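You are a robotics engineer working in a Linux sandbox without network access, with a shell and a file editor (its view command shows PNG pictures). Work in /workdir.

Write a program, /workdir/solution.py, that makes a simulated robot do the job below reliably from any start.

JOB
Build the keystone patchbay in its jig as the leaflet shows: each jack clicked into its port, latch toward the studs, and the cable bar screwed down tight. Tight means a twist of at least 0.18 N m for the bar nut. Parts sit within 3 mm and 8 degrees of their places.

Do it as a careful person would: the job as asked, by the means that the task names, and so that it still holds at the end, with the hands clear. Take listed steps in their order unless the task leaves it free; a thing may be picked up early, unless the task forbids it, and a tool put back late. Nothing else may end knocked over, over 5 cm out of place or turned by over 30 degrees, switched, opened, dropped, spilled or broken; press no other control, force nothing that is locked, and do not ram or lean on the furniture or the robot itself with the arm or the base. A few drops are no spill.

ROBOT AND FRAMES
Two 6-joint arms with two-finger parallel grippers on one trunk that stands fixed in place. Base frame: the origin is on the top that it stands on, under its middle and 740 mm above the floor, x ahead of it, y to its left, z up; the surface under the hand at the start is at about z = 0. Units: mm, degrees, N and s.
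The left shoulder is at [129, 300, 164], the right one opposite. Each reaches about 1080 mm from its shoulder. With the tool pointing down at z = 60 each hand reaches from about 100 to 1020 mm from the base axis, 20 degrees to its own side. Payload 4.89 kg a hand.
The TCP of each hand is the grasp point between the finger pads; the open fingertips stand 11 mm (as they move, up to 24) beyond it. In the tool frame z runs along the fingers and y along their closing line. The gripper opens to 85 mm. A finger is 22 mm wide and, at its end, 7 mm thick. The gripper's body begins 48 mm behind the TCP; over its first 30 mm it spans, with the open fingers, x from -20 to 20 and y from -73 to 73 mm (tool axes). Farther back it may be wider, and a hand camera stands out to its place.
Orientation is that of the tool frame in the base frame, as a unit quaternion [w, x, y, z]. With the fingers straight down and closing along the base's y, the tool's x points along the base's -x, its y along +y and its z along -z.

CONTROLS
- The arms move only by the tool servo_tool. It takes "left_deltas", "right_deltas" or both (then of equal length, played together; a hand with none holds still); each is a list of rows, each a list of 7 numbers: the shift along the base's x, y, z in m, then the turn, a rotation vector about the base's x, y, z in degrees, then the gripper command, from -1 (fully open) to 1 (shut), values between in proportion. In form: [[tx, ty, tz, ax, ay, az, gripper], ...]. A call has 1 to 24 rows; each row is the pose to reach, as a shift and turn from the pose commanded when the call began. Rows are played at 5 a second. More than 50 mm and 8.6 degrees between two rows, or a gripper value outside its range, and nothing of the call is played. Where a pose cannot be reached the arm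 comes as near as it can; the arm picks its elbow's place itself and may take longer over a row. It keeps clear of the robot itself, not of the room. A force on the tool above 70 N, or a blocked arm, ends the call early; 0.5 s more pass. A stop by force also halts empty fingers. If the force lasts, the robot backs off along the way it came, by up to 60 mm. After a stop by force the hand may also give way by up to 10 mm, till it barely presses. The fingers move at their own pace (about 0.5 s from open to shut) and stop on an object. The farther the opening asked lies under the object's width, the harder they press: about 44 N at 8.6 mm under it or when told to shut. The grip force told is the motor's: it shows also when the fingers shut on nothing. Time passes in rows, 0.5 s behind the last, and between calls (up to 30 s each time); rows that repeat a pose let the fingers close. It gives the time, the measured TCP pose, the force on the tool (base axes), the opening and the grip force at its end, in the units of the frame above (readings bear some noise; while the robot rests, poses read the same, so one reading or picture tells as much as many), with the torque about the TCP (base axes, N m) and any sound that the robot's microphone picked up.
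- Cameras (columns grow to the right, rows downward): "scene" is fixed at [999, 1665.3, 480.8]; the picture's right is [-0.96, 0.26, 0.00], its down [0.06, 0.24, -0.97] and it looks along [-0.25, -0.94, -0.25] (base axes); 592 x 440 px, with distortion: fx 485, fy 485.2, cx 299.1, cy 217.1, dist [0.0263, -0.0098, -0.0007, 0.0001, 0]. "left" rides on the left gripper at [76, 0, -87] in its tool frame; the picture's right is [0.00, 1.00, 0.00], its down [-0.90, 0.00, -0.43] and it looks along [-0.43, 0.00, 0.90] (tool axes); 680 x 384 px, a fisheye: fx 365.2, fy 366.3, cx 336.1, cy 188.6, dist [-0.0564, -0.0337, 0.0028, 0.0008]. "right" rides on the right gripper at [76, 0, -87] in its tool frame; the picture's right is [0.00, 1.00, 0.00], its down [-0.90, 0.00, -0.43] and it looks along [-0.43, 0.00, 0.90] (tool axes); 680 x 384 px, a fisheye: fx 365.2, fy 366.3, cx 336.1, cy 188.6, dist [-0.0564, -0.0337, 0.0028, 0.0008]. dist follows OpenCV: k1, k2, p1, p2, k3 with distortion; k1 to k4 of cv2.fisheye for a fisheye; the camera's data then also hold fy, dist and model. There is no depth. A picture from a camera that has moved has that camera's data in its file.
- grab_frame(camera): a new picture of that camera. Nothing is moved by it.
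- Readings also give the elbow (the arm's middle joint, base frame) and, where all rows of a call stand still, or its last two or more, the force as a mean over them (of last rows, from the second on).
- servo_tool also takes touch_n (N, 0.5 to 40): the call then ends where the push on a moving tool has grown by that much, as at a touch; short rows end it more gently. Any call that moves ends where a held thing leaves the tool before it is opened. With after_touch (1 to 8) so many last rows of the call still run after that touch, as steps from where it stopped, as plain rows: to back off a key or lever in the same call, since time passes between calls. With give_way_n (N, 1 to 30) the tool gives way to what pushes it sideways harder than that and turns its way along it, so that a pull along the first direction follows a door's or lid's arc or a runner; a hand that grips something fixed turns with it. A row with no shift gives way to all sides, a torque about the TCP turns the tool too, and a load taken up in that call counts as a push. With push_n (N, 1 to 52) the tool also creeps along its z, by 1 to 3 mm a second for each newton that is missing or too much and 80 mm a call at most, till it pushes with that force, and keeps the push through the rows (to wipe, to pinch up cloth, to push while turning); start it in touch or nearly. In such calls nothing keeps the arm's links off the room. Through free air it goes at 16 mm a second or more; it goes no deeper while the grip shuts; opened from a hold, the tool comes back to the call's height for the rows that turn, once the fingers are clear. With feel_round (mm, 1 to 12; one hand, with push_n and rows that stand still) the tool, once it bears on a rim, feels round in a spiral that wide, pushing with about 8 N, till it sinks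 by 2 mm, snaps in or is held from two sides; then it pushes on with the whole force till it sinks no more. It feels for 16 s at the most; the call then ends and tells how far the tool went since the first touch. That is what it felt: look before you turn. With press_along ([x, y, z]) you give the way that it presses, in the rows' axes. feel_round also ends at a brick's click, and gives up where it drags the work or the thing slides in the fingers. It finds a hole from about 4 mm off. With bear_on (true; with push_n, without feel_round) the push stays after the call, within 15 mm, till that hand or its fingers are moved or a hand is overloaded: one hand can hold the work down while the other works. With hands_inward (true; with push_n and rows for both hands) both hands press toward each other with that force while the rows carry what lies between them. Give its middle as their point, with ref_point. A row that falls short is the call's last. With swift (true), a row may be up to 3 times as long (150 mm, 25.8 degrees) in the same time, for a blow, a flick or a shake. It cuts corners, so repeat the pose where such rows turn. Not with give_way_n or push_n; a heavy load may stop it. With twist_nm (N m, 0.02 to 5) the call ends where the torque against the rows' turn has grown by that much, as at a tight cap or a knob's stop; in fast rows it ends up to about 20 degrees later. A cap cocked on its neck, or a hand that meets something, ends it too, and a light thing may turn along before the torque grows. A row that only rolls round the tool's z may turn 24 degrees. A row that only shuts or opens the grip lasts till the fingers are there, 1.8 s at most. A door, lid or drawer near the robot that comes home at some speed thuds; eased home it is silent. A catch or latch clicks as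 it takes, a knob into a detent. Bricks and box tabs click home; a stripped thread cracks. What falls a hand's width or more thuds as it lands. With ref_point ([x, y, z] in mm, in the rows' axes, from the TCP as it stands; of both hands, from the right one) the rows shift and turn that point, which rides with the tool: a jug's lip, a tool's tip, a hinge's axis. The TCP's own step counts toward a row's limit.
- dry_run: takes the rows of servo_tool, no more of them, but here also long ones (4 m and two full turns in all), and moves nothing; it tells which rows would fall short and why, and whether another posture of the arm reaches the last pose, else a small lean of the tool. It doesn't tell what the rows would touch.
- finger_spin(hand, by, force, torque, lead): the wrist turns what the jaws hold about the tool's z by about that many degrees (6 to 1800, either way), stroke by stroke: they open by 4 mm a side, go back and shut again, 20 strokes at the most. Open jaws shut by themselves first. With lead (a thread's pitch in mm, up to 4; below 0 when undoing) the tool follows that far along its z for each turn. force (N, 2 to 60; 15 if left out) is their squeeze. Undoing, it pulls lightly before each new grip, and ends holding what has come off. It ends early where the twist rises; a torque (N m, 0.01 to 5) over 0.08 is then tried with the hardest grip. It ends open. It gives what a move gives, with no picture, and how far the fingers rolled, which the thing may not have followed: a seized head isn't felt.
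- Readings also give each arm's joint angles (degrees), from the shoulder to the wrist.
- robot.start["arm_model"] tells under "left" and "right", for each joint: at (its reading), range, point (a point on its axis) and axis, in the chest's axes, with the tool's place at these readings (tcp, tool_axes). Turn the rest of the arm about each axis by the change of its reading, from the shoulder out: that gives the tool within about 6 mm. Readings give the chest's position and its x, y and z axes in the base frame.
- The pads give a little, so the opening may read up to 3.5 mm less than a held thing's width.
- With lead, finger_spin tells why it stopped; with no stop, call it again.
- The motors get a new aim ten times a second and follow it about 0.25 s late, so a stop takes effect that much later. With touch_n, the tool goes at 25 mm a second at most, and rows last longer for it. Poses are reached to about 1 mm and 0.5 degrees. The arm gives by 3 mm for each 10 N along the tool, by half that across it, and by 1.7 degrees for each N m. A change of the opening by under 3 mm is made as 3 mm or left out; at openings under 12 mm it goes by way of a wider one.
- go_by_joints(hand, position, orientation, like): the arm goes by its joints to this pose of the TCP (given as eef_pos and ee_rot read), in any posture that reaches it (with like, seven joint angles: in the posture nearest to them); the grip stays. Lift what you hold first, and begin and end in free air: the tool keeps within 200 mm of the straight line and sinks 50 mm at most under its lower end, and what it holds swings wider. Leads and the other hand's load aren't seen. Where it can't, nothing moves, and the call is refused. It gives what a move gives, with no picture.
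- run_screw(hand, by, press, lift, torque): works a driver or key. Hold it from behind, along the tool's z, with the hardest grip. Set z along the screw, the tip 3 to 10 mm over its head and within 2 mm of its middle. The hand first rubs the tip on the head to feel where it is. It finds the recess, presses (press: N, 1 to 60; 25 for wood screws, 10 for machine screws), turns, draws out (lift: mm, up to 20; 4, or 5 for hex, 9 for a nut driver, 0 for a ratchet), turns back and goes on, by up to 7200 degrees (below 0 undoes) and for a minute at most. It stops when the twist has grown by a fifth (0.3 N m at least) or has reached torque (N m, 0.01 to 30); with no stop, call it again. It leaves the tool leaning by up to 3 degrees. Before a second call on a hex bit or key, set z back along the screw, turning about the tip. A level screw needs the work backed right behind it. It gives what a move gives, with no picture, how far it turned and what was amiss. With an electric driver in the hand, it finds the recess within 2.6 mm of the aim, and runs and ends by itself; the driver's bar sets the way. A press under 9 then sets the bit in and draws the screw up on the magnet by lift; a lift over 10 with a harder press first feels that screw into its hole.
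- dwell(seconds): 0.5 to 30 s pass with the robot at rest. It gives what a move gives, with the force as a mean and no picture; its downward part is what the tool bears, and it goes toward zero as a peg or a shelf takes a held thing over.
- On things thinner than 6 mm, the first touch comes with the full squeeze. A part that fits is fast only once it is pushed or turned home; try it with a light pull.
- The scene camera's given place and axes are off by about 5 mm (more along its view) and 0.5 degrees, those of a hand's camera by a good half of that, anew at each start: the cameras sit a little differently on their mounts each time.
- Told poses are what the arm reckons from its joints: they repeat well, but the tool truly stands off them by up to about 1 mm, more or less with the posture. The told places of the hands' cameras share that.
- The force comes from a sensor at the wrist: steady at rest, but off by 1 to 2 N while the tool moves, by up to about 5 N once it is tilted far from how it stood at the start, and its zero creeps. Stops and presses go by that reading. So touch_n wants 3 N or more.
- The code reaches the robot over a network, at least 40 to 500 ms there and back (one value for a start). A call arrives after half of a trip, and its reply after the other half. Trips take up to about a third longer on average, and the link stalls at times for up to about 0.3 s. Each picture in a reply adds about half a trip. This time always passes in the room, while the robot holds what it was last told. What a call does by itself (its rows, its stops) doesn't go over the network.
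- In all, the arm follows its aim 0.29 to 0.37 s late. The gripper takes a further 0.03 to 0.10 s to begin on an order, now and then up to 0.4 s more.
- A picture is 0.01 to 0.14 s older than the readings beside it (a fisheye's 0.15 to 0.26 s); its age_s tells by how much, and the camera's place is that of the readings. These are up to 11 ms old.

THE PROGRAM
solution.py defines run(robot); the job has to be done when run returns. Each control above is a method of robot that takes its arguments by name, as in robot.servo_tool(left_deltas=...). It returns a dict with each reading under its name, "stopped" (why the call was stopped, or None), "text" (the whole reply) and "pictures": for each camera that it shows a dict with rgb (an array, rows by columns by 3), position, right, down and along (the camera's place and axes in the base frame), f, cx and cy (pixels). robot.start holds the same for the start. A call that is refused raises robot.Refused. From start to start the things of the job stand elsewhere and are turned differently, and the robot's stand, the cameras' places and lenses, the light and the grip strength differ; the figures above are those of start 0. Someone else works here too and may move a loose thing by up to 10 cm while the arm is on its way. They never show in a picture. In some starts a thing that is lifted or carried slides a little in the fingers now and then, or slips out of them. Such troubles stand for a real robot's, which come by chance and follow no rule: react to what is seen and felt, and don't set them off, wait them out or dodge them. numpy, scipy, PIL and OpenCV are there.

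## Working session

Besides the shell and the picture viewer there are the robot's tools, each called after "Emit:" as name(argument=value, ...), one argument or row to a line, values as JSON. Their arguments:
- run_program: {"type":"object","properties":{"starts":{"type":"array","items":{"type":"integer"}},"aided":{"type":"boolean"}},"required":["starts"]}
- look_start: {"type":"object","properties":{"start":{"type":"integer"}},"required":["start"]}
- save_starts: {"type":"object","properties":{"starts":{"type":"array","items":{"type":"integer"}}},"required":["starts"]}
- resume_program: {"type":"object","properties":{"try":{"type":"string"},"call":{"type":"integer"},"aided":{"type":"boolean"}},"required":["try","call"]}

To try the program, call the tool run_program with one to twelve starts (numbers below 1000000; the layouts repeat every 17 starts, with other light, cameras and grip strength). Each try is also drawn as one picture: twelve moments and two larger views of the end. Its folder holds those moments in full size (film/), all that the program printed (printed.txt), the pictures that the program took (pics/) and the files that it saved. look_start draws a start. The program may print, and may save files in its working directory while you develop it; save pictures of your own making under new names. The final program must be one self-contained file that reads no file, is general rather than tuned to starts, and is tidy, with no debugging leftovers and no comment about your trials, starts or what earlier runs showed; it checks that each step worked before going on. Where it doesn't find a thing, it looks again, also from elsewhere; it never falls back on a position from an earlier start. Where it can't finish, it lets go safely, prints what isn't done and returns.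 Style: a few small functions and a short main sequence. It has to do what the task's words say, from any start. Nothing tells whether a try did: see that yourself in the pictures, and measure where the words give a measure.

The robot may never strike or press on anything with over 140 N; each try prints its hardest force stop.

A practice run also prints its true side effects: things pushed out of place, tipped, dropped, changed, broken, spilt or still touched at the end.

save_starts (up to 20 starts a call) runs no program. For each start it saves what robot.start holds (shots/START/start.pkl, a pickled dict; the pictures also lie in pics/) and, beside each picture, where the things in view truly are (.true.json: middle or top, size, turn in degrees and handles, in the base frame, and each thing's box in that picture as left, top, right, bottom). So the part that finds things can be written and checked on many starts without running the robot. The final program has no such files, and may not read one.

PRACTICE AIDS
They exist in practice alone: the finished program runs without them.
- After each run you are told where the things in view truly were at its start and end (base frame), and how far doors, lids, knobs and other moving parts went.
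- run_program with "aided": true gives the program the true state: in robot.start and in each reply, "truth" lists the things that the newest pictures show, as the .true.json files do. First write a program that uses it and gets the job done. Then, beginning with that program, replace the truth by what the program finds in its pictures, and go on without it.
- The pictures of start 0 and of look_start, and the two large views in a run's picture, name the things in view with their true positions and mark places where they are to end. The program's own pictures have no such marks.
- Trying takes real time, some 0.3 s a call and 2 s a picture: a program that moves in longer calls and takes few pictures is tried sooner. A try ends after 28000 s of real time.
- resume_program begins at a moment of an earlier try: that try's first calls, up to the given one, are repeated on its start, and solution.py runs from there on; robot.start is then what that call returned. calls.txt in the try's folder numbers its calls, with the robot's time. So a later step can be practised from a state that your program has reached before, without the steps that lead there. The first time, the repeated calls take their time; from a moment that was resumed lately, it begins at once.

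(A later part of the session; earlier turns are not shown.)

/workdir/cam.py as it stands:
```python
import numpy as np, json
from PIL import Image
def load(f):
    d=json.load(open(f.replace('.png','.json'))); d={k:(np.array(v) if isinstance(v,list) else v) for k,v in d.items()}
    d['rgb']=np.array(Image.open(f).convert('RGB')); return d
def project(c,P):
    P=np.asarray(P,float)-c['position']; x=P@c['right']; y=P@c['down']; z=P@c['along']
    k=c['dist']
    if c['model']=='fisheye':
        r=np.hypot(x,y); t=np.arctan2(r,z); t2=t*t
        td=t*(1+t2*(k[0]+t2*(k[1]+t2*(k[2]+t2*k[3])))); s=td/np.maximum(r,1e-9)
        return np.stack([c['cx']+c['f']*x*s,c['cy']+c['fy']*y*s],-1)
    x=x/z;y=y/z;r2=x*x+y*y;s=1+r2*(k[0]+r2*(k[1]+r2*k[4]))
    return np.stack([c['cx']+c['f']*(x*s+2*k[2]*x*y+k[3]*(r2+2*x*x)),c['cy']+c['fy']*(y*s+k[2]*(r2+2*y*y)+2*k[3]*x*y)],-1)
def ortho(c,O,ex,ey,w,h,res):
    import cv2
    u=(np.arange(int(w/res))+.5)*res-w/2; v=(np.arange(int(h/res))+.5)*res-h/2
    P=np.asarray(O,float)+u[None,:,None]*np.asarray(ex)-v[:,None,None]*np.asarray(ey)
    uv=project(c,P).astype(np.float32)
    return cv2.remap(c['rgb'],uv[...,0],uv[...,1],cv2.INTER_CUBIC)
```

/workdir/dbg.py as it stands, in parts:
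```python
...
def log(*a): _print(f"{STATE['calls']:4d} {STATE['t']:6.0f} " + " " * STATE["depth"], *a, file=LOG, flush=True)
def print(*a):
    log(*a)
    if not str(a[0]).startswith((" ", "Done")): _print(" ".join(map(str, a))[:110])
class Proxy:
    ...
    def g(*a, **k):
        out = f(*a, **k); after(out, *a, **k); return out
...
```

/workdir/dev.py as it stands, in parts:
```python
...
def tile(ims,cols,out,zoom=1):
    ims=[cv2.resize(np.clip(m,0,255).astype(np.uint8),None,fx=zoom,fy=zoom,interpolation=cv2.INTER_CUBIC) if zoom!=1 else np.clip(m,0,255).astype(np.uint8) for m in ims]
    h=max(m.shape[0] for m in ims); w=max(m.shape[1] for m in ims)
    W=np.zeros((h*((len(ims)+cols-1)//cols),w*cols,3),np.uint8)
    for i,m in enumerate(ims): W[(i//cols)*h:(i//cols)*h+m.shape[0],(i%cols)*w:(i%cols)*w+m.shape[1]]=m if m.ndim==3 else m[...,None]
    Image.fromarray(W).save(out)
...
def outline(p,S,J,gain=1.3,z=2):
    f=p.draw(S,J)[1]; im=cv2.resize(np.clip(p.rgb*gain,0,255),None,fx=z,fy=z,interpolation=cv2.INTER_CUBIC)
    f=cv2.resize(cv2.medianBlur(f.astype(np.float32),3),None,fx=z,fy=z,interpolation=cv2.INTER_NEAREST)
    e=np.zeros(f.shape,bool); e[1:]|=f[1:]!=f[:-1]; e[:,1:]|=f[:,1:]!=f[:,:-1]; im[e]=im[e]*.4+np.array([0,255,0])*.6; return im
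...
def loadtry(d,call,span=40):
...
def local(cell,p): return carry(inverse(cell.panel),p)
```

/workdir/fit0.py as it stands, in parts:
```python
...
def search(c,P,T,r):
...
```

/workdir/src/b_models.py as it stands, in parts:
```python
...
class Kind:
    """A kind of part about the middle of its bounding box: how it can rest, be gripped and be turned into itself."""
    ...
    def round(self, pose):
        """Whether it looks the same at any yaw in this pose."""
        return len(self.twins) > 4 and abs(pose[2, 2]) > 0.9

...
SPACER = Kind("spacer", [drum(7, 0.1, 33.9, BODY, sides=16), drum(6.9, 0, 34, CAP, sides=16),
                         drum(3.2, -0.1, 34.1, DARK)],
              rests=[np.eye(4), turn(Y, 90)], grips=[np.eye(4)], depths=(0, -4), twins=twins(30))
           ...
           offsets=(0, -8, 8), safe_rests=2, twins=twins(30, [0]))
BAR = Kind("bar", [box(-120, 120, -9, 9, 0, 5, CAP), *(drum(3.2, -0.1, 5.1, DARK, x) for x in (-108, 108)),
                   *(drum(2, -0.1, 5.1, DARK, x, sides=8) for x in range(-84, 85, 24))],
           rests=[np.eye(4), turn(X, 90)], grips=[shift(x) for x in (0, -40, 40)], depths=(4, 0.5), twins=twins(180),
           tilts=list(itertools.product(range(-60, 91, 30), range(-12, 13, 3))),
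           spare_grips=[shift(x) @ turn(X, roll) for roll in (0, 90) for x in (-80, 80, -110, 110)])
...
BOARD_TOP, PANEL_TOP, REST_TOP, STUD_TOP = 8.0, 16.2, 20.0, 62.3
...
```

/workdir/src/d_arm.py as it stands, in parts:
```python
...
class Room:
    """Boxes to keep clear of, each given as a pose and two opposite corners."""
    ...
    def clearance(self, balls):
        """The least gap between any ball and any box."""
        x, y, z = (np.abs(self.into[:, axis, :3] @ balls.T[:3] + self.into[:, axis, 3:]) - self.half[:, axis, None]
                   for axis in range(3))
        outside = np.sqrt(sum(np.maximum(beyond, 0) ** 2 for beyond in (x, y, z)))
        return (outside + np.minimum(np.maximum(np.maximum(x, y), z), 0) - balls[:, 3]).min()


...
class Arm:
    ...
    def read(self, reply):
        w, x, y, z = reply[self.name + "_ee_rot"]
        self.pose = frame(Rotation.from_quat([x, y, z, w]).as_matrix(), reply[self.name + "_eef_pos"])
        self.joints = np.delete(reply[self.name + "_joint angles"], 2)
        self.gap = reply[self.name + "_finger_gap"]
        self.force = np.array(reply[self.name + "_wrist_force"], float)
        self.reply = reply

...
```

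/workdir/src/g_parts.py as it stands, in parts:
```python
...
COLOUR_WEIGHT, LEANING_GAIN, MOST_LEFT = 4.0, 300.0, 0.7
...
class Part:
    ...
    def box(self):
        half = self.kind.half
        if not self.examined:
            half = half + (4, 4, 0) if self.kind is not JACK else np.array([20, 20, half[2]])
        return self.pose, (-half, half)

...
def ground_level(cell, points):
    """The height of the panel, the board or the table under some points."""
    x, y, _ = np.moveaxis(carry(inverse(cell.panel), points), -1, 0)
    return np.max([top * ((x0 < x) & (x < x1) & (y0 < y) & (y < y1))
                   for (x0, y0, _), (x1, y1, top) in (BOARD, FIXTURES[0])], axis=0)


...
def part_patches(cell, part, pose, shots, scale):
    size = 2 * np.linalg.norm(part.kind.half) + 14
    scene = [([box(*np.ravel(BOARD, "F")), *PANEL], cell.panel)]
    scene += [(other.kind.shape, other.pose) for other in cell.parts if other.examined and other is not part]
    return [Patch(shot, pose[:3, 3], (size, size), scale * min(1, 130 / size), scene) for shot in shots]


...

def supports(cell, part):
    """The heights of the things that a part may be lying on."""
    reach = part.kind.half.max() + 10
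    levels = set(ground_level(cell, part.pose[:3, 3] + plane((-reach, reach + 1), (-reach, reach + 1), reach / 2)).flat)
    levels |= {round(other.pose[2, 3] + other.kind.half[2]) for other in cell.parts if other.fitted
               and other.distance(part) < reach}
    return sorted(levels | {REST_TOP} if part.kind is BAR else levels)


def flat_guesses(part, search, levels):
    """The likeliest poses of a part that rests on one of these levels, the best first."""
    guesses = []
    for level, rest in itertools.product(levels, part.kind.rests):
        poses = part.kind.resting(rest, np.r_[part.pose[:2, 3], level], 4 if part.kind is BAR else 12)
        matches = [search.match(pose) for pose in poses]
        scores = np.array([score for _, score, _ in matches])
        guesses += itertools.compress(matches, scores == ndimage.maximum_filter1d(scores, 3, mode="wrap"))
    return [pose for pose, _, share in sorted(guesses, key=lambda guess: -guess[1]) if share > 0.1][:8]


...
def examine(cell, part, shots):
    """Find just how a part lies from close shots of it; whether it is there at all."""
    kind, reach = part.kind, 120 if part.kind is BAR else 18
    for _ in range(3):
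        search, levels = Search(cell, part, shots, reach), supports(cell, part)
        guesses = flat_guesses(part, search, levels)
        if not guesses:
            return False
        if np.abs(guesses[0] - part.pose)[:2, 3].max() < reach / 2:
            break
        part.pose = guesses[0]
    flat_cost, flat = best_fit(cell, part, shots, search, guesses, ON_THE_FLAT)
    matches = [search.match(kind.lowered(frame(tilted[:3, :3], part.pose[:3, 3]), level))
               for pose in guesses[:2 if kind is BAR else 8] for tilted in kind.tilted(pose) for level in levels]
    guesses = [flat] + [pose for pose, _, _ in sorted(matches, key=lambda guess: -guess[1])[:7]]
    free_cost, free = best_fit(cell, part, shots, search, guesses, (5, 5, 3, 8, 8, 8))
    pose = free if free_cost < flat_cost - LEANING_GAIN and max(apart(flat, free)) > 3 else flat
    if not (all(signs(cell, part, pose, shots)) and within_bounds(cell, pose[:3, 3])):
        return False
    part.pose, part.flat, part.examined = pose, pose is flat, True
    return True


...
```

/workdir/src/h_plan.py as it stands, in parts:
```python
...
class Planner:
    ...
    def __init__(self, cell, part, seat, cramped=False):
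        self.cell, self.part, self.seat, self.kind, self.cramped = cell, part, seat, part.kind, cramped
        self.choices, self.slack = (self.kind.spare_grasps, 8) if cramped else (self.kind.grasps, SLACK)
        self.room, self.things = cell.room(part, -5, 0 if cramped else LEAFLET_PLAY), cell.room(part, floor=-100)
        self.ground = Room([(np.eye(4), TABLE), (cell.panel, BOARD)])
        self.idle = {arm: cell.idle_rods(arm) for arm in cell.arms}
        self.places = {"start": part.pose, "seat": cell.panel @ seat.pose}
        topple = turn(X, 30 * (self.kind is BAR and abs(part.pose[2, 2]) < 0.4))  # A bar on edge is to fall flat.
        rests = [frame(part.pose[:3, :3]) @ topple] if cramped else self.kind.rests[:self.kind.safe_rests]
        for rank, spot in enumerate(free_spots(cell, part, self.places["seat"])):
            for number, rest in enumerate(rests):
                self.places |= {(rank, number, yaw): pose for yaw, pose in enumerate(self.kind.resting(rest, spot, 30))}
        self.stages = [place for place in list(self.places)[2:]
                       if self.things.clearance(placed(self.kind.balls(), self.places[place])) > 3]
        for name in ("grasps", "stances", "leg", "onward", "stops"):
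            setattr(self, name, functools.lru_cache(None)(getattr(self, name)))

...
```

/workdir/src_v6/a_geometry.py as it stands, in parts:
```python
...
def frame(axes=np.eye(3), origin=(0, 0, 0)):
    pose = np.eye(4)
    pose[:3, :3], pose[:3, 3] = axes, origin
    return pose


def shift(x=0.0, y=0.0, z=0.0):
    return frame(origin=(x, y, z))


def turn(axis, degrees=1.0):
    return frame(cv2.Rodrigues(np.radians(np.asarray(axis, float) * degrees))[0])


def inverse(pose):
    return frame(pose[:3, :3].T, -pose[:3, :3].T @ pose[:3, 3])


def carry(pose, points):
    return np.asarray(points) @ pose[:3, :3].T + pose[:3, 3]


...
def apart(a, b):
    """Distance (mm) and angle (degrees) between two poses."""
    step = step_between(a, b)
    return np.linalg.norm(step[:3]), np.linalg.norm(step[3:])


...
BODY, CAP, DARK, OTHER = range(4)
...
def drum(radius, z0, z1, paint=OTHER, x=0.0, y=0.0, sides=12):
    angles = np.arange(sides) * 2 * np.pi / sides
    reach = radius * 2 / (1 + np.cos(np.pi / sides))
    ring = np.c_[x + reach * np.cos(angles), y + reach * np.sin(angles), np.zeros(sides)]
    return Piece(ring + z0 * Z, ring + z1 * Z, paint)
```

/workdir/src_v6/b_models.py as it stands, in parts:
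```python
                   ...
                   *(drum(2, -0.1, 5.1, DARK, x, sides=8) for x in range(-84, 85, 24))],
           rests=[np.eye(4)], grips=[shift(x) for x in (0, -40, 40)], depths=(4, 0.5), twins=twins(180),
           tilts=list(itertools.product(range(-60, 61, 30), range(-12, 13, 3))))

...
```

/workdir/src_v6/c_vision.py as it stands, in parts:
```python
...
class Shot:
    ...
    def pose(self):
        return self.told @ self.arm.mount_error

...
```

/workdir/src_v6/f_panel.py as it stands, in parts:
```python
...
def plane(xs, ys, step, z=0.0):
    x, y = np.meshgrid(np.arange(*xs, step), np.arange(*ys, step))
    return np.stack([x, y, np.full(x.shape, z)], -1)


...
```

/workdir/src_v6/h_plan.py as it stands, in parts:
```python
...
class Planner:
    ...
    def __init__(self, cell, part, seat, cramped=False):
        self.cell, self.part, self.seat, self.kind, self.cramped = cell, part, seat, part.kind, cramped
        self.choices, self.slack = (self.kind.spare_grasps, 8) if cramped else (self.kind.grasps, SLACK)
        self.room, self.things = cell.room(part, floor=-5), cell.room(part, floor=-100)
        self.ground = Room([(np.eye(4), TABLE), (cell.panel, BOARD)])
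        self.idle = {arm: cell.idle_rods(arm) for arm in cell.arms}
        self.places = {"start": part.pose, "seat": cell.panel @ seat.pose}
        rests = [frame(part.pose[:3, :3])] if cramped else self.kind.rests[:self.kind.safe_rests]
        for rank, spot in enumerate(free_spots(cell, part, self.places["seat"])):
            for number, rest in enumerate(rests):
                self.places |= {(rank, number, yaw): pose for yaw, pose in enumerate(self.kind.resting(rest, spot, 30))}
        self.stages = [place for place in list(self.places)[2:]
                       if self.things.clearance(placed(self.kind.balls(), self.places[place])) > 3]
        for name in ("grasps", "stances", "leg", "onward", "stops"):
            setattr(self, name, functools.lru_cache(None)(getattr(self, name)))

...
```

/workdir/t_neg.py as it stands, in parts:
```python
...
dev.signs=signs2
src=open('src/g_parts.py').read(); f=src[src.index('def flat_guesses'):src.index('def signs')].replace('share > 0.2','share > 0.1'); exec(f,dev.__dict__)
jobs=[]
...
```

```bash
cd /workdir; cp -r src src_v7; python3 - <<'E'
import re
p='src/g_parts.py'; s=open(p).read()
old=s[s.index('def supports(cell, part):'):s.index('def flat_guesses')]
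new='''def supports(cell, part):
    """The heights of the things that a part may be lying on."""
    spine = carry(part.pose, np.outer(np.linspace(-1, 1, 9), X) * BAR.half * (part.kind is BAR))
    levels = set(ground_level(cell, spine[:, None, None] + plane((-26, 27), (-26, 27), 13)).flat)
    levels |= {round(other.pose[2, 3] + other.kind.half[2]) for other in cell.parts
               if other.fitted and Room([other.box()]).clearance(np.c_[spine, np.full(9, 26)]) < 0}
    return sorted(levels | {REST_TOP} if part.kind is BAR else levels)


'''
s=s.replace(old,new).replace('[:2, 3].max() < reach / 2:','[:2, 3].max() < 9:')
open(p,'w').write(s)
p='src/b_models.py'; s=open(p).read()
s=s.replace('rests=[np.eye(4), turn(X, 90)], grips=[shift(x) for x in (0, -40, 40)]','rests=[np.eye(4)], grips=[shift(x) for x in (0, -40, 40)]')
open(p,'w').write(s)
E
cat dev.py; cat t_bar2.py; export OMP_NUM_THREADS=1; (timeout 500 python3 t_bar.py 0 > tb0.txt 2>&1 & timeout 500 python3 t_bar.py 1 > tb1.txt 2>&1; wait); cat tb0.txt tb1.txt
```

```text
import os, glob, pickle, json, time
exec(''.join(open(f).read() for f in sorted(glob.glob('/workdir/src/*.py'))))
from PIL import Image
import cam
np.set_printoptions(suppress=True,precision=2,linewidth=200)
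class FakeArm:
    def __init__(s): s.gap=85.; s.mount_error=np.eye(4)
def tile(ims,cols,out,zoom=1):
    ims=[cv2.resize(np.clip(m,0,255).astype(np.uint8),None,fx=zoom,fy=zoom,interpolation=cv2.INTER_CUBIC) if zoom!=1 else np.clip(m,0,255).astype(np.uint8) for m in ims]
    h=max(m.shape[0] for m in ims); w=max(m.shape[1] for m in ims)
    W=np.zeros((h*((len(ims)+cols-1)//cols),w*cols,3),np.uint8)
    for i,m in enumerate(ims): W[(i//cols)*h:(i//cols)*h+m.shape[0],(i%cols)*w:(i%cols)*w+m.shape[1]]=m if m.ndim==3 else m[...,None]
    Image.fromarray(W).save(out)
def loadshot(f,A):
    d=pickle.load(open(f,'rb')); A.gap=d['gap']; return Shot(d['lens'],A,TRUNK)
def adj(s,P):
    R=s.pose[:3,:3]; lever=P[:3,3]-s.pose[:3,3]
    J=np.zeros((6,12)); J[:,:6]=np.eye(6); J[:3,6:9]=-R; J[3:,9:]=-R; J[:3,9:]=np.radians(np.cross(lever,R.T)).T
    return J
def fitdims(D,keys,model,P,ps,gain=1.3,h=.3):
    def res(d):
        S=model(d); return np.concatenate([((p.rgb-p.shade(p.draw(S,Q)[1]))*p.inside[...,None]).ravel() for p,Q in zip(ps,P)])
    r=res(D); w=1/(1+(r/20)**2); J=np.array([(res(dict(D,**{k:D[k]+h}))-res(dict(D,**{k:D[k]-h})))/(2*h) for k in keys])
    d=-np.linalg.solve((J*w)@J.T+1e3*np.eye(len(J)),(J*w)@r)
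    for k,v in zip(keys,d): D[k]=round(float(D[k]+gain*np.clip(v,-.7,.7)),2)
def outline(p,S,J,gain=1.3,z=2):
    f=p.draw(S,J)[1]; im=cv2.resize(np.clip(p.rgb*gain,0,255),None,fx=z,fy=z,interpolation=cv2.INTER_CUBIC)
    f=cv2.resize(cv2.medianBlur(f.astype(np.float32),3),None,fx=z,fy=z,interpolation=cv2.INTER_NEAREST)
    e=np.zeros(f.shape,bool); e[1:]|=f[1:]!=f[:-1]; e[:,1:]|=f[:,1:]!=f[:,:-1]; im[e]=im[e]*.4+np.array([0,255,0])*.6; return im
def big(im,z=2): return cv2.resize(np.clip(im,0,255),None,fx=z,fy=z,interpolation=cv2.INTER_CUBIC)
class FakeRobot:
    class Refused(Exception): pass
    def __init__(s):
        s.start=pickle.load(open('/workdir/shots/0/start.pkl','rb'))
def loadrun(d):
    P,T,_,_,out=pickle.load(open(d+'/data.pkl','rb')); cell=Cell(FakeRobot()); arms={a.name:a for a in cell.arms}; S={}
    for k,v in out.items():
        for n,j in v['joints']: arms[n].joints=j
        arms[v['name']].gap=v['gap']; S[k]=Shot(v['lens'],arms[v['name']],TRUNK+[r for a in cell.arms for r in a.skeleton(a.joints)[1][:6]]); S[k].joints=v['joints']
    cell.panel=P
    return cell,P,T,S
def ortho(s,P,z=17,res=1,xs=(-520,520),ys=(-200,300)):
    g=np.stack(np.meshgrid(np.arange(*xs,res),np.arange(*ys,res)[::-1],[z]),-1)[:,:,0]
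    rgb,ins=s.sample(carry(P,g)); return rgb*ins[...,None]
def loadcal(r):
    cell,P,T,S=loadrun(r); C=pickle.load(open('/workdir/cal.pkl','rb'))
    for a in cell.arms: a.mount_error,cell.panel,a.wood=C[r,a.name]
    return cell,P,T,S
RUNS=sorted(glob.glob('runs/01[89]_*'))
KINDN={k.name:k for k in (JACK,NUT,SPACER,BAR)}
def restore(cell,m):
    cell.panel=m['panel']; cell.arms.sort(key=lambda a:m['order'].index(a.name)); cell.parts=[]
    for a in cell.arms: a.mount_error,a.wood,a.aim,a.opening,a.tare=m['arms'][a.name]
    for n,c,pose,score,ex,flat,fit in m['parts']:
        p=Part(KINDN[n],c,pose,score); p.examined,p.flat,p.fitted=ex,flat,fit; cell.parts.append(p)
def loadtry(d,call,span=40):
    shots,marks=pickle.load(open(d+'/data.pkl','rb')); cell=Cell(FakeRobot()); restore(cell,([m for m in marks if m['call']<=call] or marks)[-1 if marks[0]['call']<=call else 0]); arms={a.name:a for a in cell.arms}; S={}
    files=sorted((f for f in glob.glob(d+'/pics/*.png') if '/000_' not in f),key=lambda f:int(os.path.basename(f).split('_')[0]))
    for v,f in zip(shots[::-1],files[::-1]):
        assert v['name'] in f
        if abs(v['call']-call)>span: continue
        for n,j in v['joints']: arms[n].joints=j
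        arms[v['name']].gap=v['gap']; s=S[v['call']]=Shot(dict(v['lens'],rgb=np.array(Image.open(f).convert('RGB'))),arms[v['name']],TRUNK+[r for a in cell.arms for r in a.skeleton(a.joints)[1][:6]]); s.v=v
    for v in shots:
        if v['call']<=call:
            for n,j in v['joints']: arms[n].joints=j
    return cell,S
def local(cell,p): return carry(inverse(cell.panel),p)
from dev import *
_bf=best_fit
def best_fit(cell,part,shots,search,guesses,give):
    c,p=_bf(cell,part,shots,search,guesses,give); Q=inverse(cell.panel)@p
    print('   ',round(c),Q[:3,3],Rotation.from_matrix(Q[:3,:3]).as_rotvec(degrees=True)); return c,p
import dev; dev.best_fit=best_fit
ims=[]
for d,call in (('043_start47',641),('043_start47',656),('043_start47',675),('044_start49',1104),('046_start50',1018)):
    cell,S=loadtry('runs/'+d,call,5); sh=[S[c] for c in sorted(S) if c<=call][-2:]
    p=[p for p in cell.parts if p.kind is BAR][0]
    print(d,call,examine(cell,p,sh),p.flat); ims+=[s.rgb for s in sh]
tile(ims[:4],2,'v/bar.png')
   truth [(array([ 5.89, 25.51, 36.  ]), 98)] est tilt 178 True 6 s
050_start90 700 False [ 2.92 13.73 22.33] yaw 172 holds 0 3 s
   truth [(array([  1.41, -36.95,  14.99]), 147)] est tilt 177 True 7 s
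050_start91 661 False [-8.07 13.12 20.07] yaw 177 holds 0 3 s
   truth [(array([ 9.76, 48.73, 10.99]), 0)] est tilt 0 True 28 s
050_start88 676 True [10.84 48.89 10.59] yaw 180 holds 0 1 s
   truth [(array([ 13.64, -33.15,  16.  ]), 38)] est tilt 38 False 37 s
050_start86 683 True [ 13.42 -32.55  14.85] yaw 178 holds 0 0 s
   truth [(array([  2.41, 132.54,  22.99]), 0)] est tilt 4 False 17 s
050_start86 596 True [  2.68 131.5   20.13] yaw 180 holds 1276 6 s
     right 1 tip [  2.71 131.71  16.73] lean 4 width 18.0
     right 1 tip [  2.71 131.71  16.73] lean 4 width 18.0
     left 1 tip [  2.71 131.71  16.73] lean 4 width 18.0
  move right [  2.68 131.5   20.22] -> [ 0.  72.  12.1]
   truth [(array([-9.67, 48.59, 11.  ]), 180)] est tilt 0 True 36 s
050_start86 619 True [-9.97 48.19 10.59] yaw -179 holds 0 1 s
```

```bash
cd /workdir; export OMP_NUM_THREADS=1; cat > t_bar3.py <<'E'
from dev import *
import dev
_bf=best_fit
def bf(cell,part,shots,search,guesses,give):
    c,p=_bf(cell,part,shots,search,guesses,give); Q=inverse(cell.panel)@p
    print('   ',round(c),Q[:3,3],Rotation.from_matrix(Q[:3,:3]).as_rotvec(degrees=True),[round(float(local(cell,g[:3,3])[2]),1) for g in guesses]); fits.append(p); return c,p
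dev.best_fit=bf; fits=[]
d,call='050_start86',596
cell,S=loadtry('runs/'+d,call,5); sh=[S[c] for c in sorted(S) if c<=call][-2:]
p=[p for p in cell.parts if p.kind is BAR][0]; print(supports(cell,p))
print(d,call,examine(cell,p,sh),p.flat); print([x for x in sh[-1].v['truth'] if x['name']=='cable bar'])
ims=[]
for P in fits:
    for pa in part_patches(cell,p,P,sh,4): ims.append(outline(pa,BAR.shape,P,1.0,1))
ims+=[pa.rgb for pa in part_patches(cell,p,P,sh,4)]
tile(ims,2,'v/bar.png')
E
python3 t_bar3.py
```

```text
[np.float64(8.0), 20.0]
    14328 [  2.73 131.95  22.59] [  0.     0.   179.74] [22.6, 22.6, 10.6, 10.6]
    13699 [  2.68 131.5   20.13] [ -0.79  -5.45 179.88] [22.6, 20.7, 20.7, 16.8, 16.8, 26.6, 26.6, 23.0]
050_start86 596 True False
[{'name': 'cable bar', 'centre': [391.0, 284.0, 23.0], 'size': [240.0, 18.0, 5.0], 'yaw': -135.0, 'tilt': 0, 'foot_top_z': [20.0, 25.0]}]
```

View /workdir/v/bar.png

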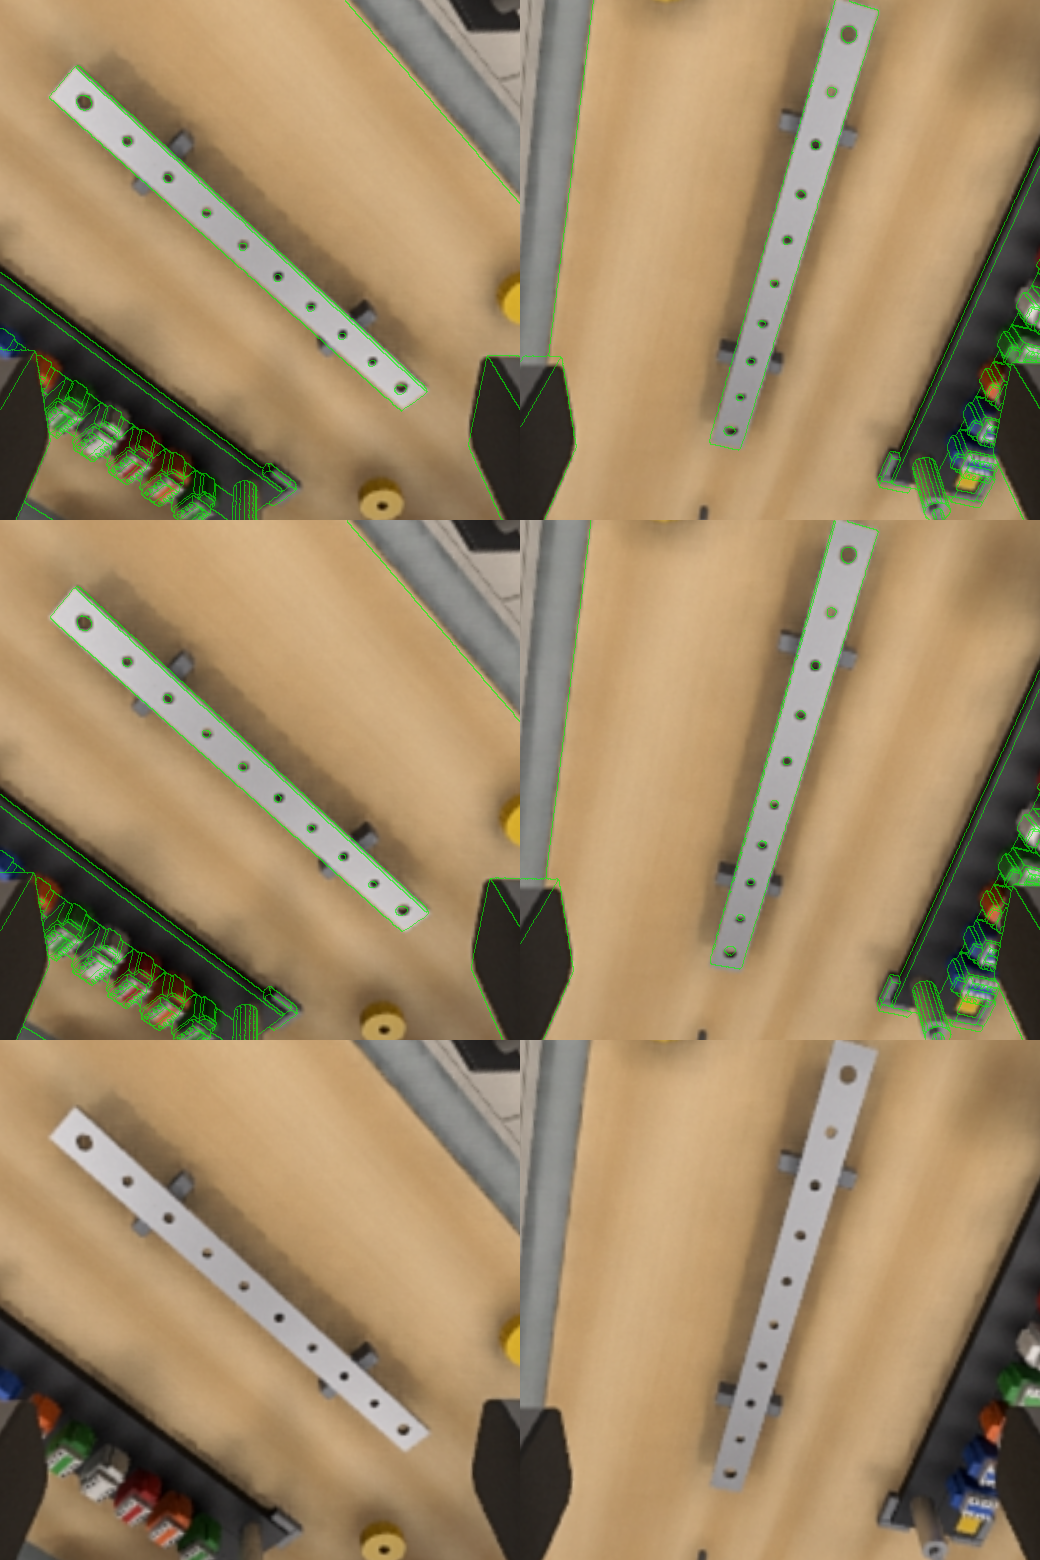

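```bash
cd /workdir; export OMP_NUM_THREADS=1; python3 - <<'E'
p='src/b_models.py'; s=open(p).read()
old=s[s.index('BAR = Kind("bar"'):s.index('           rests=[np.eye(4)], grips=[shift(x)')]
new='''BAR = Kind("bar", [box(-120, 120, -9, 9, 0.1, 4.9), box(-119.9, 119.9, -8.9, 8.9, 0, 5, CAP),
                   *(drum(3.2, -0.1, 5.1, DARK, x) for x in (-108, 108)),
                   *(drum(2, -0.1, 5.1, DARK, x, sides=8) for x in range(-84, 85, 24))],
'''
s=s.replace(old,new); open(p,'w').write(s)
E
python3 t_bar3.py; ls -d runs/04[3-9]* runs/05* | wc -l; grep -m1 -n -A3 "LOCATE the cable bar" runs/047_start*/log.txt | head -20
```

```text
[np.float64(8.0), 20.0]
    14260 [  2.74 131.98  22.59] [  0.     0.   179.76] [22.6, 22.6, 10.6, 10.6]
    13815 [  2.67 131.56  20.35] [ -0.69  -3.43 179.9 ] [22.6, 16.8, 16.8, 23.0, 23.0, 28.8, 28.8, 22.6]
050_start86 596 True True
[{'name': 'cable bar', 'centre': [391.0, 284.0, 23.0], 'size': [240.0, 18.0, 5.0], 'yaw': -135.0, 'tilt': 0, 'foot_top_z': [20.0, 25.0]}]
48
runs/047_start60/log.txt:228: 643   1202  LOCATE the cable bar on the spacers
runs/047_start60/log.txt-229- 649   1209  examine yellow True [ 72.8 182.5  15.6] flat 
runs/047_start60/log.txt-230- 649   1209  examine yellow False [142.6 183.   15.6] LEANING 
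runs/047_start60/log.txt-231- 649   1209  examine white True [  2.2 129.7  18.8] flat 
--
runs/047_start61/log.txt:259: 744   1608  LOCATE the cable bar on the spacers
runs/047_start61/log.txt-260- 750   1618  examine white True [  0.2 130.4  22.6] flat 
runs/047_start61/log.txt-261- 750   1618  MOVE white right [  0.2 130.4  22.6] -> seat lean 0 0 width 18.0 
runs/047_start61/log.txt-262- 755   1652  seen_at [ 0.1  0.  -0.   0.  -0.  -0. ] 
--
runs/047_start62/log.txt:217: 610   1357  LOCATE the cable bar on the spacers
runs/047_start62/log.txt-218- 616   1367  examine white True [ -0.3 130.1  22.6] flat 
runs/047_start62/log.txt-219- 616   1367  MOVE white right [ -0.3 130.1  22.6] -> seat lean 0 0 width 18.0 
runs/047_start62/log.txt-220- 620   1390  seen_at [-0.1 -0.2 -0.  -0.   0.   0. ] 
--
runs/047_start63/log.txt:239: 672   1322  LOCATE the cable bar on the spacers
runs/047_start63/log.txt-240- 678   1330  examine yellow True [163.  115.3  15.7] flat 
runs/047_start63/log.txt-241- 678   1330  examine yellow True [-40.6 190.2  15.6] flat 
runs/047_start63/log.txt-242- 678   1330  examine white True [  0.3 130.1  22.6] flat 
--
```

```bash
cd /workdir; export OMP_NUM_THREADS=1; cat > t_bar4.py <<'E'
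from dev import *
import dev,sys,re
_bf=best_fit
def bf(*a):
    c,p=_bf(*a); fits.append((c,p)); return c,p
dev.best_fit=bf
cases=[]
for d in sorted(glob.glob('runs/04[3-9]_*')+glob.glob('runs/05*')):
    if not os.path.exists(d+'/log.txt') or not os.path.exists(d+'/data.pkl'): continue
    L=open(d+'/log.txt').read().split('LOCATE the cable bar')
    if len(L)<2: continue
    m=re.search(r'^ *(\d+) +\d+ +examine white',L[1],re.M)
    if m: cases.append((d,int(m.group(1))))
cases+=[('runs/'+d,c) for d,c in [('050_start90',700),('050_start86',683),('050_start91',661),('050_start88',676),('050_start86',619),('043_start47',656),('043_start47',675)]]
for d,call in cases[int(sys.argv[1])::2]:
    try:
        cell,S=loadtry(d,call,5)
    except Exception as e: print(d,'load fail',e); continue
    sh=[S[c] for c in sorted(S) if c<=call][-2:]; fits=[]
    cell.parts=[p for p in cell.parts if p.kind is not SPACER or p.fitted]
    p=[p for p in cell.parts if p.kind is BAR][0]; t=time.time(); ok=examine(cell,p,sh)
    tr=[(local(cell,x['centre']),x['tilt']) for x in sh[-1].v['truth'] or [] if x['name']=='cable bar']
    print(d[5:],call,ok,'flat' if p.flat else 'LEAN',local(cell,p.pose[:3,3]),'gain',round(fits[0][0]-fits[1][0]) if fits else None,np.array(apart(fits[0][1],fits[1][1])) if fits else None,tr,round(time.time()-t),'s',flush=True)
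E
(python3 t_bar4.py 0 > tb0.txt 2>&1 & python3 t_bar4.py 1 > tb1.txt 2>&1; wait); sort tb0.txt tb1.txt
```

```text
043_start47 621 True flat [  2.19 130.5   22.63] gain 349 [1.4 0.7] [] 11 s
043_start47 656 True LEAN [45.09 71.37  9.59] gain 341 [1.1  3.88] [] 23 s
043_start47 675 True flat [44.62 70.6  10.64] gain 264 [1.22 2.16] [] 20 s
043_start48 601 True flat [  0.05 130.49  22.63] gain 61 [0.43 0.2 ] [] 16 s
043_start49 608 True flat [  0.15 130.25  22.63] gain 84 [0.15 2.4 ] [] 11 s
043_start50 584 True flat [  0.22 130.46  22.62] gain 50 [0.58 1.26] [] 11 s
043_start54 703 True flat [ -0.42 130.4   22.62] gain 226 [0.87 0.97] [] 14 s
043_start55 612 True flat [  0.94 130.64  22.63] gain 58 [0.37 1.31] [] 12 s
043_start56 653 True flat [  1.08 130.89  22.63] gain 107 [0.59 0.7 ] [] 16 s
043_start57 633 True flat [ -0.23 130.13  22.64] gain 34 [0.08 2.76] [] 11 s
043_start59 615 True flat [  0.09 130.02  22.62] gain 110 [0.25 3.47] [] 12 s
044_start47 802 True flat [  1.14 130.69  22.63] gain 7 [0.16 0.69] [(array([  1.34, 131.44,  23.03]), 0)] 11 s
044_start49 1059 True flat [  0.18 131.01  22.63] gain 56 [0.2  2.37] [(array([ -0.42, 131.08,  23.03]), 0)] 12 s
044_start50 970 True flat [  0.24 131.05  22.63] gain 225 [1.08 0.45] [(array([  0.03, 130.9 ,  23.03]), 0)] 12 s
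044_start55 912 True flat [  0.19 130.46  22.62] gain 190 [0.51 2.17] [(array([  0.56, 130.19,  23.02]), 0)] 11 s
044_start56 1193 True flat [  1.87 131.17  22.62] gain 113 [0.5  1.11] [(array([  1.76, 130.57,  23.02]), 0)] 15 s
044_start59 1367 True flat [  2.03 132.07  22.6 ] gain 371 [1.46 1.36] [(array([  2.35, 131.76,  23.  ]), 0)] 15 s
045_start50 992 True flat [-6.21 45.86 10.61] gain 50 [0.26 0.22] [(array([-5.96, 46.07, 11.01]), 0)] 29 s
046_start50 992 True flat [-6.08 45.86 10.61] gain 48 [0.66 0.65] [(array([-5.96, 46.07, 11.01]), 0)] 27 s
047_start60 649 True flat [  2.31 130.59  22.63] gain 334 [1.96 1.25] [] 15 s
047_start61 750 True flat [  0.17 130.35  22.63] gain 279 [0.67 2.16] [] 12 s
047_start62 616 True flat [ -0.26 130.14  22.64] gain 12 [0.75 1.01] [] 15 s
047_start63 678 True flat [  0.29 130.11  22.62] gain -8 [0.36 0.66] [] 13 s
047_start64 667 True flat [  0.93 131.08  22.64] gain 104 [1.4  1.05] [] 12 s
047_start65 543 True flat [  0.53 130.46  22.63] gain 238 [0.73 1.42] [] 15 s
047_start66 672 True flat [  0.55 130.51  22.63] gain 109 [0.44 1.69] [] 12 s
047_start67 584 True flat [  0.41 130.46  22.62] gain -2 [0.08 1.16] [] 11 s
047_start68 683 True flat [  0.14 130.26  22.61] gain 216 [0.53 2.15] [] 12 s
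047_start69 622 True flat [  0.42 130.25  22.59] gain 75 [0.1  2.18] [] 12 s
047_start70 595 True flat [  0.18 130.33  22.62] gain 144 [0.44 2.22] [] 12 s
047_start71 605 True flat [  1.83 130.73  22.6 ] gain 153 [0.75 0.5 ] [] 16 s
048_start72 1023 True flat [  0.52 132.07  22.64] gain 23 [0.25 0.3 ] [(array([  0.71, 131.91,  23.04]), 0)] 16 s
048_start73 780 True flat [  1.43 131.12  22.63] gain 69 [1.24 3.72] [(array([  1.35, 131.07,  23.03]), 0)] 12 s
048_start74 810 True flat [  1.11 130.63  22.6 ] gain 269 [0.87 1.76] [(array([  1.98, 130.89,  23.  ]), 0)] 13 s
048_start75 728 True flat [  0.29 130.28  22.63] gain 106 [0.41 1.26] [(array([  1.03, 130.43,  23.03]), 0)] 12 s
048_start76 933 True flat [  0.53 131.36  22.63] gain 69 [0.44 1.87] [(array([ -0.41, 132.5 ,  23.03]), 0)] 16 s
048_start77 759 True flat [  1.82 130.7   22.62] gain 100 [0.88 1.18] [(array([  1.1 , 131.15,  23.02]), 0)] 17 s
048_start78 907 True flat [  1.   131.2   22.64] gain -23 [0.53 0.31] [(array([  0.79, 131.45,  23.04]), 0)] 15 s
048_start79 1090 True flat [  1.29 131.11  22.63] gain 190 [0.79 1.07] [(array([  1.65, 132.35,  23.03]), 0)] 16 s
048_start81 1084 True flat [  3.38 131.27  22.64] gain 156 [0.75 0.9 ] [(array([  2.85, 130.99,  23.04]), 0)] 12 s
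048_start82 920 True flat [ -2.32 132.31  22.62] gain 54 [0.22 1.06] [(array([ -1.8 , 132.21,  23.02]), 0)] 10 s
048_start83 739 True flat [  1.24 130.71  22.63] gain 112 [0.79 0.26] [(array([  0.72, 131.16,  23.03]), 0)] 13 s
050_start86 596 True flat [  2.74 131.98  22.59] gain 445 [2.29 2.24] [(array([  2.41, 132.54,  22.99]), 0)] 15 s
050_start86 619 True flat [-9.97 48.16 10.59] gain 107 [1.74 4.52] [(array([-9.67, 48.59, 11.  ]), 180)] 36 s
050_start86 683 True LEAN [ 13.37 -32.71  14.78] gain 1628 [ 4.74 37.28] [(array([ 13.64, -33.15,  16.  ]), 38)] 37 s
050_start87 597 True flat [  2.27 132.3   22.6 ] gain 146 [1.55 1.61] [(array([  2.43, 132.26,  23.  ]), 0)] 15 s
050_start88 596 True flat [  0.12 130.61  22.58] gain 103 [2.09 0.94] [(array([  0.15, 130.17,  22.98]), 0)] 12 s
050_start88 676 True LEAN [10.79 48.99  9.37] gain 658 [1.23 3.34] [(array([ 9.76, 48.73, 10.99]), 0)] 25 s
050_start90 677 True flat [  0.48 130.97  22.61] gain 111 [0.51 1.82] [(array([  0.2 , 130.24,  23.01]), 0)] 12 s
050_start90 700 False flat [ 2.92 13.73 22.33] gain None None [(array([ 5.89, 25.51, 36.  ]), 98)] 7 s
050_start91 638 True flat [ -0.05 130.45  22.6 ] gain 121 [0.33 1.69] [(array([  0.56, 130.65,  23.  ]), 0)] 12 s
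050_start91 661 False flat [-21.22 -37.85  10.58] gain None None [(array([  1.41, -36.95,  14.99]), 147)] 12 s
```

```bash
cd /workdir; export OMP_NUM_THREADS=1; python3 - <<'E'
p='src/b_models.py'; s=open(p).read()
s=s.replace('range(-60, 91, 30)','range(-60, 61, 30)'); open(p,'w').write(s)
p='src/h_plan.py'; s=open(p).read()
import re
s=re.sub(r'        topple = .*\n','',s).replace('[frame(part.pose[:3, :3]) @ topple]','[frame(part.pose[:3, :3])]'); open(p,'w').write(s)
p='src/g_parts.py'; s=open(p).read()
s=s.replace('''    pose = free if free_cost < flat_cost - LEANING_GAIN and max(apart(flat, free)) > 3 else flat
''','''    leaning = flat_cost - free_cost > LEANING_GAIN * (3 if kind is BAR else 1) and max(apart(flat, free)) > 3
    pose = free if leaning else flat
''').replace('part.pose, part.flat, part.examined = pose, pose is flat, True','part.pose, part.flat, part.examined = pose, not leaning, True')
open(p,'w').write(s)
E
diff -r src src_v7; cat t5.py t5s.py; cat t_plan.py; cp t5s_old.txt t5s_old2.txt; python3 t5s.py | tail -30
```

```text
diff -r src/b_models.py src_v7/b_models.py
96,97c96
< BAR = Kind("bar", [box(-120, 120, -9, 9, 0.1, 4.9), box(-119.9, 119.9, -8.9, 8.9, 0, 5, CAP),
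<                    *(drum(3.2, -0.1, 5.1, DARK, x) for x in (-108, 108)),
---
> BAR = Kind("bar", [box(-120, 120, -9, 9, 0, 5, CAP), *(drum(3.2, -0.1, 5.1, DARK, x) for x in (-108, 108)),
99,100c98,99
<            rests=[np.eye(4)], grips=[shift(x) for x in (0, -40, 40)], depths=(4, 0.5), twins=twins(180),
<            tilts=list(itertools.product(range(-60, 61, 30), range(-12, 13, 3))),
---
>            rests=[np.eye(4), turn(X, 90)], grips=[shift(x) for x in (0, -40, 40)], depths=(4, 0.5), twins=twins(180),
>            tilts=list(itertools.product(range(-60, 91, 30), range(-12, 13, 3))),
diff -r src/g_parts.py src_v7/g_parts.py
204,207c204,207
<     spine = carry(part.pose, np.outer(np.linspace(-1, 1, 9), X) * BAR.half * (part.kind is BAR))
<     levels = set(ground_level(cell, spine[:, None, None] + plane((-26, 27), (-26, 27), 13)).flat)
<     levels |= {round(other.pose[2, 3] + other.kind.half[2]) for other in cell.parts
<                if other.fitted and Room([other.box()]).clearance(np.c_[spine, np.full(9, 26)]) < 0}
---
>     reach = part.kind.half.max() + 10
>     levels = set(ground_level(cell, part.pose[:3, 3] + plane((-reach, reach + 1), (-reach, reach + 1), reach / 2)).flat)
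>     levels |= {round(other.pose[2, 3] + other.kind.half[2]) for other in cell.parts if other.fitted
>                and other.distance(part) < reach}
238c238
<         if np.abs(guesses[0] - part.pose)[:2, 3].max() < 9:
---
>         if np.abs(guesses[0] - part.pose)[:2, 3].max() < reach / 2:
246,247c246
<     leaning = flat_cost - free_cost > LEANING_GAIN * (3 if kind is BAR else 1) and max(apart(flat, free)) > 3
<     pose = free if leaning else flat
---
>     pose = free if free_cost < flat_cost - LEANING_GAIN and max(apart(flat, free)) > 3 else flat
250c249
<     part.pose, part.flat, part.examined = pose, not leaning, True
---
>     part.pose, part.flat, part.examined = pose, pose is flat, True
diff -r src/h_plan.py src_v7/h_plan.py
54c54,55
<         rests = [frame(part.pose[:3, :3])] if cramped else self.kind.rests[:self.kind.safe_rests]
---
>         topple = turn(X, 30 * (self.kind is BAR and abs(part.pose[2, 2]) < 0.4))  # A bar on edge is to fall flat.
>         rests = [frame(part.pose[:3, :3]) @ topple] if cramped else self.kind.rests[:self.kind.safe_rests]
from dev import *
import sys
LAB=pickle.load(open('lab.pkl','rb')); res={}
k=int(sys.argv[1])
for r in RUNS[k::2]:
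    cell,P,T,S=loadcal(r)
    for i,t in enumerate(T):
        col,pose=LAB[r][i]; p=Part(KINDS[col],col,pose); t0=time.time(); sh=[S[f'p{i}_{k}'] for k in (0,1)]
        ok=examine(cell,p,sh)
        if not p.examined: print(r[-2:],i,col,'not there'); continue
        tilt=np.degrees(np.arccos(p.pose[2,2])); e=p.pose[:3,3]-t['centre']
        base=np.degrees(np.arccos(min(1,unit(sh[0].pose[:3,3]-p.pose[:3,3])@unit(sh[1].pose[:3,3]-p.pose[:3,3]))))
        res[r,i]=(col,p.pose,ok,p.score,[0,0,0,np.zeros(6)],base,p.flat,tilt,t,e,time.time()-t0)
pickle.dump(res,open(f'res{k}.pkl','wb'))
from dev import *
R={**pickle.load(open('res0.pkl','rb')),**pickle.load(open('res1.pkl','rb'))}
for n in ('jack','spacer','nut'):
    V=[v for v in R.values() if n in v[8]['name']]; F=[v for v in V if v[6]]
    print(n,len(V),'flat',len(F),'score',np.percentile([v[3] for v in V],[0,10,50]),'time',np.mean([v[10] for v in V]).round(1),'gain',np.percentile([v[4][0]-v[4][2] for v in F],[0,50,90,100]),'err sd',np.std([v[9] for v in F],0),np.abs([v[9] for v in F]).max(0))
for (r,i),(col,pose,ok,score,dbg,base,flat,tilt,t,e,tt) in sorted(R.items()):
    tt=t['tilt']; odd=min(abs(tilt-tt),abs(180-tilt-tt))
    if not ok or not flat or odd>3 or np.abs(e).max()>2.2: print(r[-2:],i,col,ok,round(score,2),'flat',flat,'tilt',round(tilt),tt,'e',e.round(1),'base',round(base),'gain',round(dbg[0]-dbg[1]),round(dbg[0]-dbg[2]),dbg[3].round(1))
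from dev import *
import sys
R={**pickle.load(open('res0.pkl','rb')),**pickle.load(open('res1.pkl','rb'))}
for r in RUNS[int(sys.argv[1])::2]:
    cell,P,T,S=loadcal(r); out=[]; tt=[]; hs=[]; rt=[]
    for (rr,i),v in R.items():
        if rr==r:
            p=Part(KINDS[v[0]],v[0],v[1],1); p.examined=True; p.flat=v[6]; cell.parts.append(p)
    b=Part(BAR,'white',cell.panel@shift(0,130,22.5)); b.examined=b.flat=True; cell.parts.append(b)
    for seat in seats():
        ps=[p for p in cell.parts if p.kind is seat.kind and p.colour==seat.colour and not p.fitted]
        if not ps: continue
        p=min(ps,key=lambda p:apart(p.pose,cell.panel@seat.pose)[0]); txt=''
        for k in range(5):
            t0=time.time()
            m=Planner(cell,p,seat).toward_seat()
            if m is None: txt+='FAIL'; break
            tt.append(time.time()-t0); cell.arms.sort(key=lambda a:a is not m.arm); A=m.arm
            lean=lambda P:round(np.degrees(np.arccos(min(1,-(P@m.grasp)[2,2]))))
            mg=min(m.arm.clearances(m.arm.solve(shift(z=dz)@P@m.grasp),hand_balls(40),cell.room(),cell.idle_rods(m.arm))[0] for P,dz in ((m.start,0),(m.end,-18*m.final)))
            txt+=m.arm.name[0].upper()+(f'({mg:.0f})' if mg<10 else '')+('' if m.final else f'{lean(m.start)}/{lean(m.end)}')
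            a,e=(shift(z=HOVER)@P@m.grasp for P in (m.start,m.end)); A.joints=A.solve(a); cell.arms[1].joints=PARKED[cell.arms[1].name]; A.part,A.grasp=p,m.grasp; cell.parts.remove(p); t0=time.time()
            path=next((q for count in (50,150,400) for q in cell.routes(A,A.solve(e),A.balls(p.kind.width(m.grasp)),count)),None); rt.append(time.time()-t0)
            if path is None: txt+='NOROUTE'
            else:
                pts=np.array([A.skeleton(q)[0][:3,3] for q in path]); h=pts[:,2].max()-max(a[2,3],e[2,3]); side=max(rod_distance(np.array([[*q[:2],0,0]]),[(a[:3,3]*(1,1,0),e[:3,3]*(1,1,0)+1e-3,0)]) for q in pts)
                hs.append((h,side,abs(A.joints[5]-A.solve(e)[5]))); txt+=f'^{h:.0f}>{side:.0f}'*int(h>60 or side>90)
            cell.parts.append(p); A.part=None
            p.pose=m.end; p.flat=True
            if m.final: p.fitted=True; break
        out.append(txt)
    print(r[-2:],' '.join(out),'| t',round(sum(tt)),round(max(tt)),'route t',round(sum(rt)),'h,side,roll mean',np.mean(hs,0).round(),'max',np.max(hs,0).round(),flush=True)
jack 110 flat 106 score [0. 0. 0.] time 6.0 gain [0. 0. 0. 0.] err sd [0.55 0.63 0.18] [1.34 1.79 1.9 ]
spacer 28 flat 28 score [0. 0. 0.] time 1.4 gain [0. 0. 0. 0.] err sd [0.58 0.56 0.  ] [1.62 1.5  0.1 ]
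nut 25 flat 25 score [0. 0. 0.] time 2.5 gain [0. 0. 0. 0.] err sd [0.42 0.51 0.2 ] [1.21 1.59 1.4 ]
17 10 red True 0.0 flat False tilt 111 109 e [-0.2 -0.3 -0. ] base 43 gain 0 0 [0. 0. 0. 0. 0. 0.]
21 11 red True 0.0 flat False tilt 109 107 e [-0.9 -0.7  0.2] base 44 gain 0 0 [0. 0. 0. 0. 0. 0.]
19 0 green True 0.0 flat False tilt 109 108 e [-0.1  1.  -0.4] base 36 gain 0 0 [0. 0. 0. 0. 0. 0.]
28 11 blue True 0.0 flat False tilt 102 100 e [-0.7 -1.4 -2. ] base 45 gain 0 0 [0. 0. 0. 0. 0. 0.]
```

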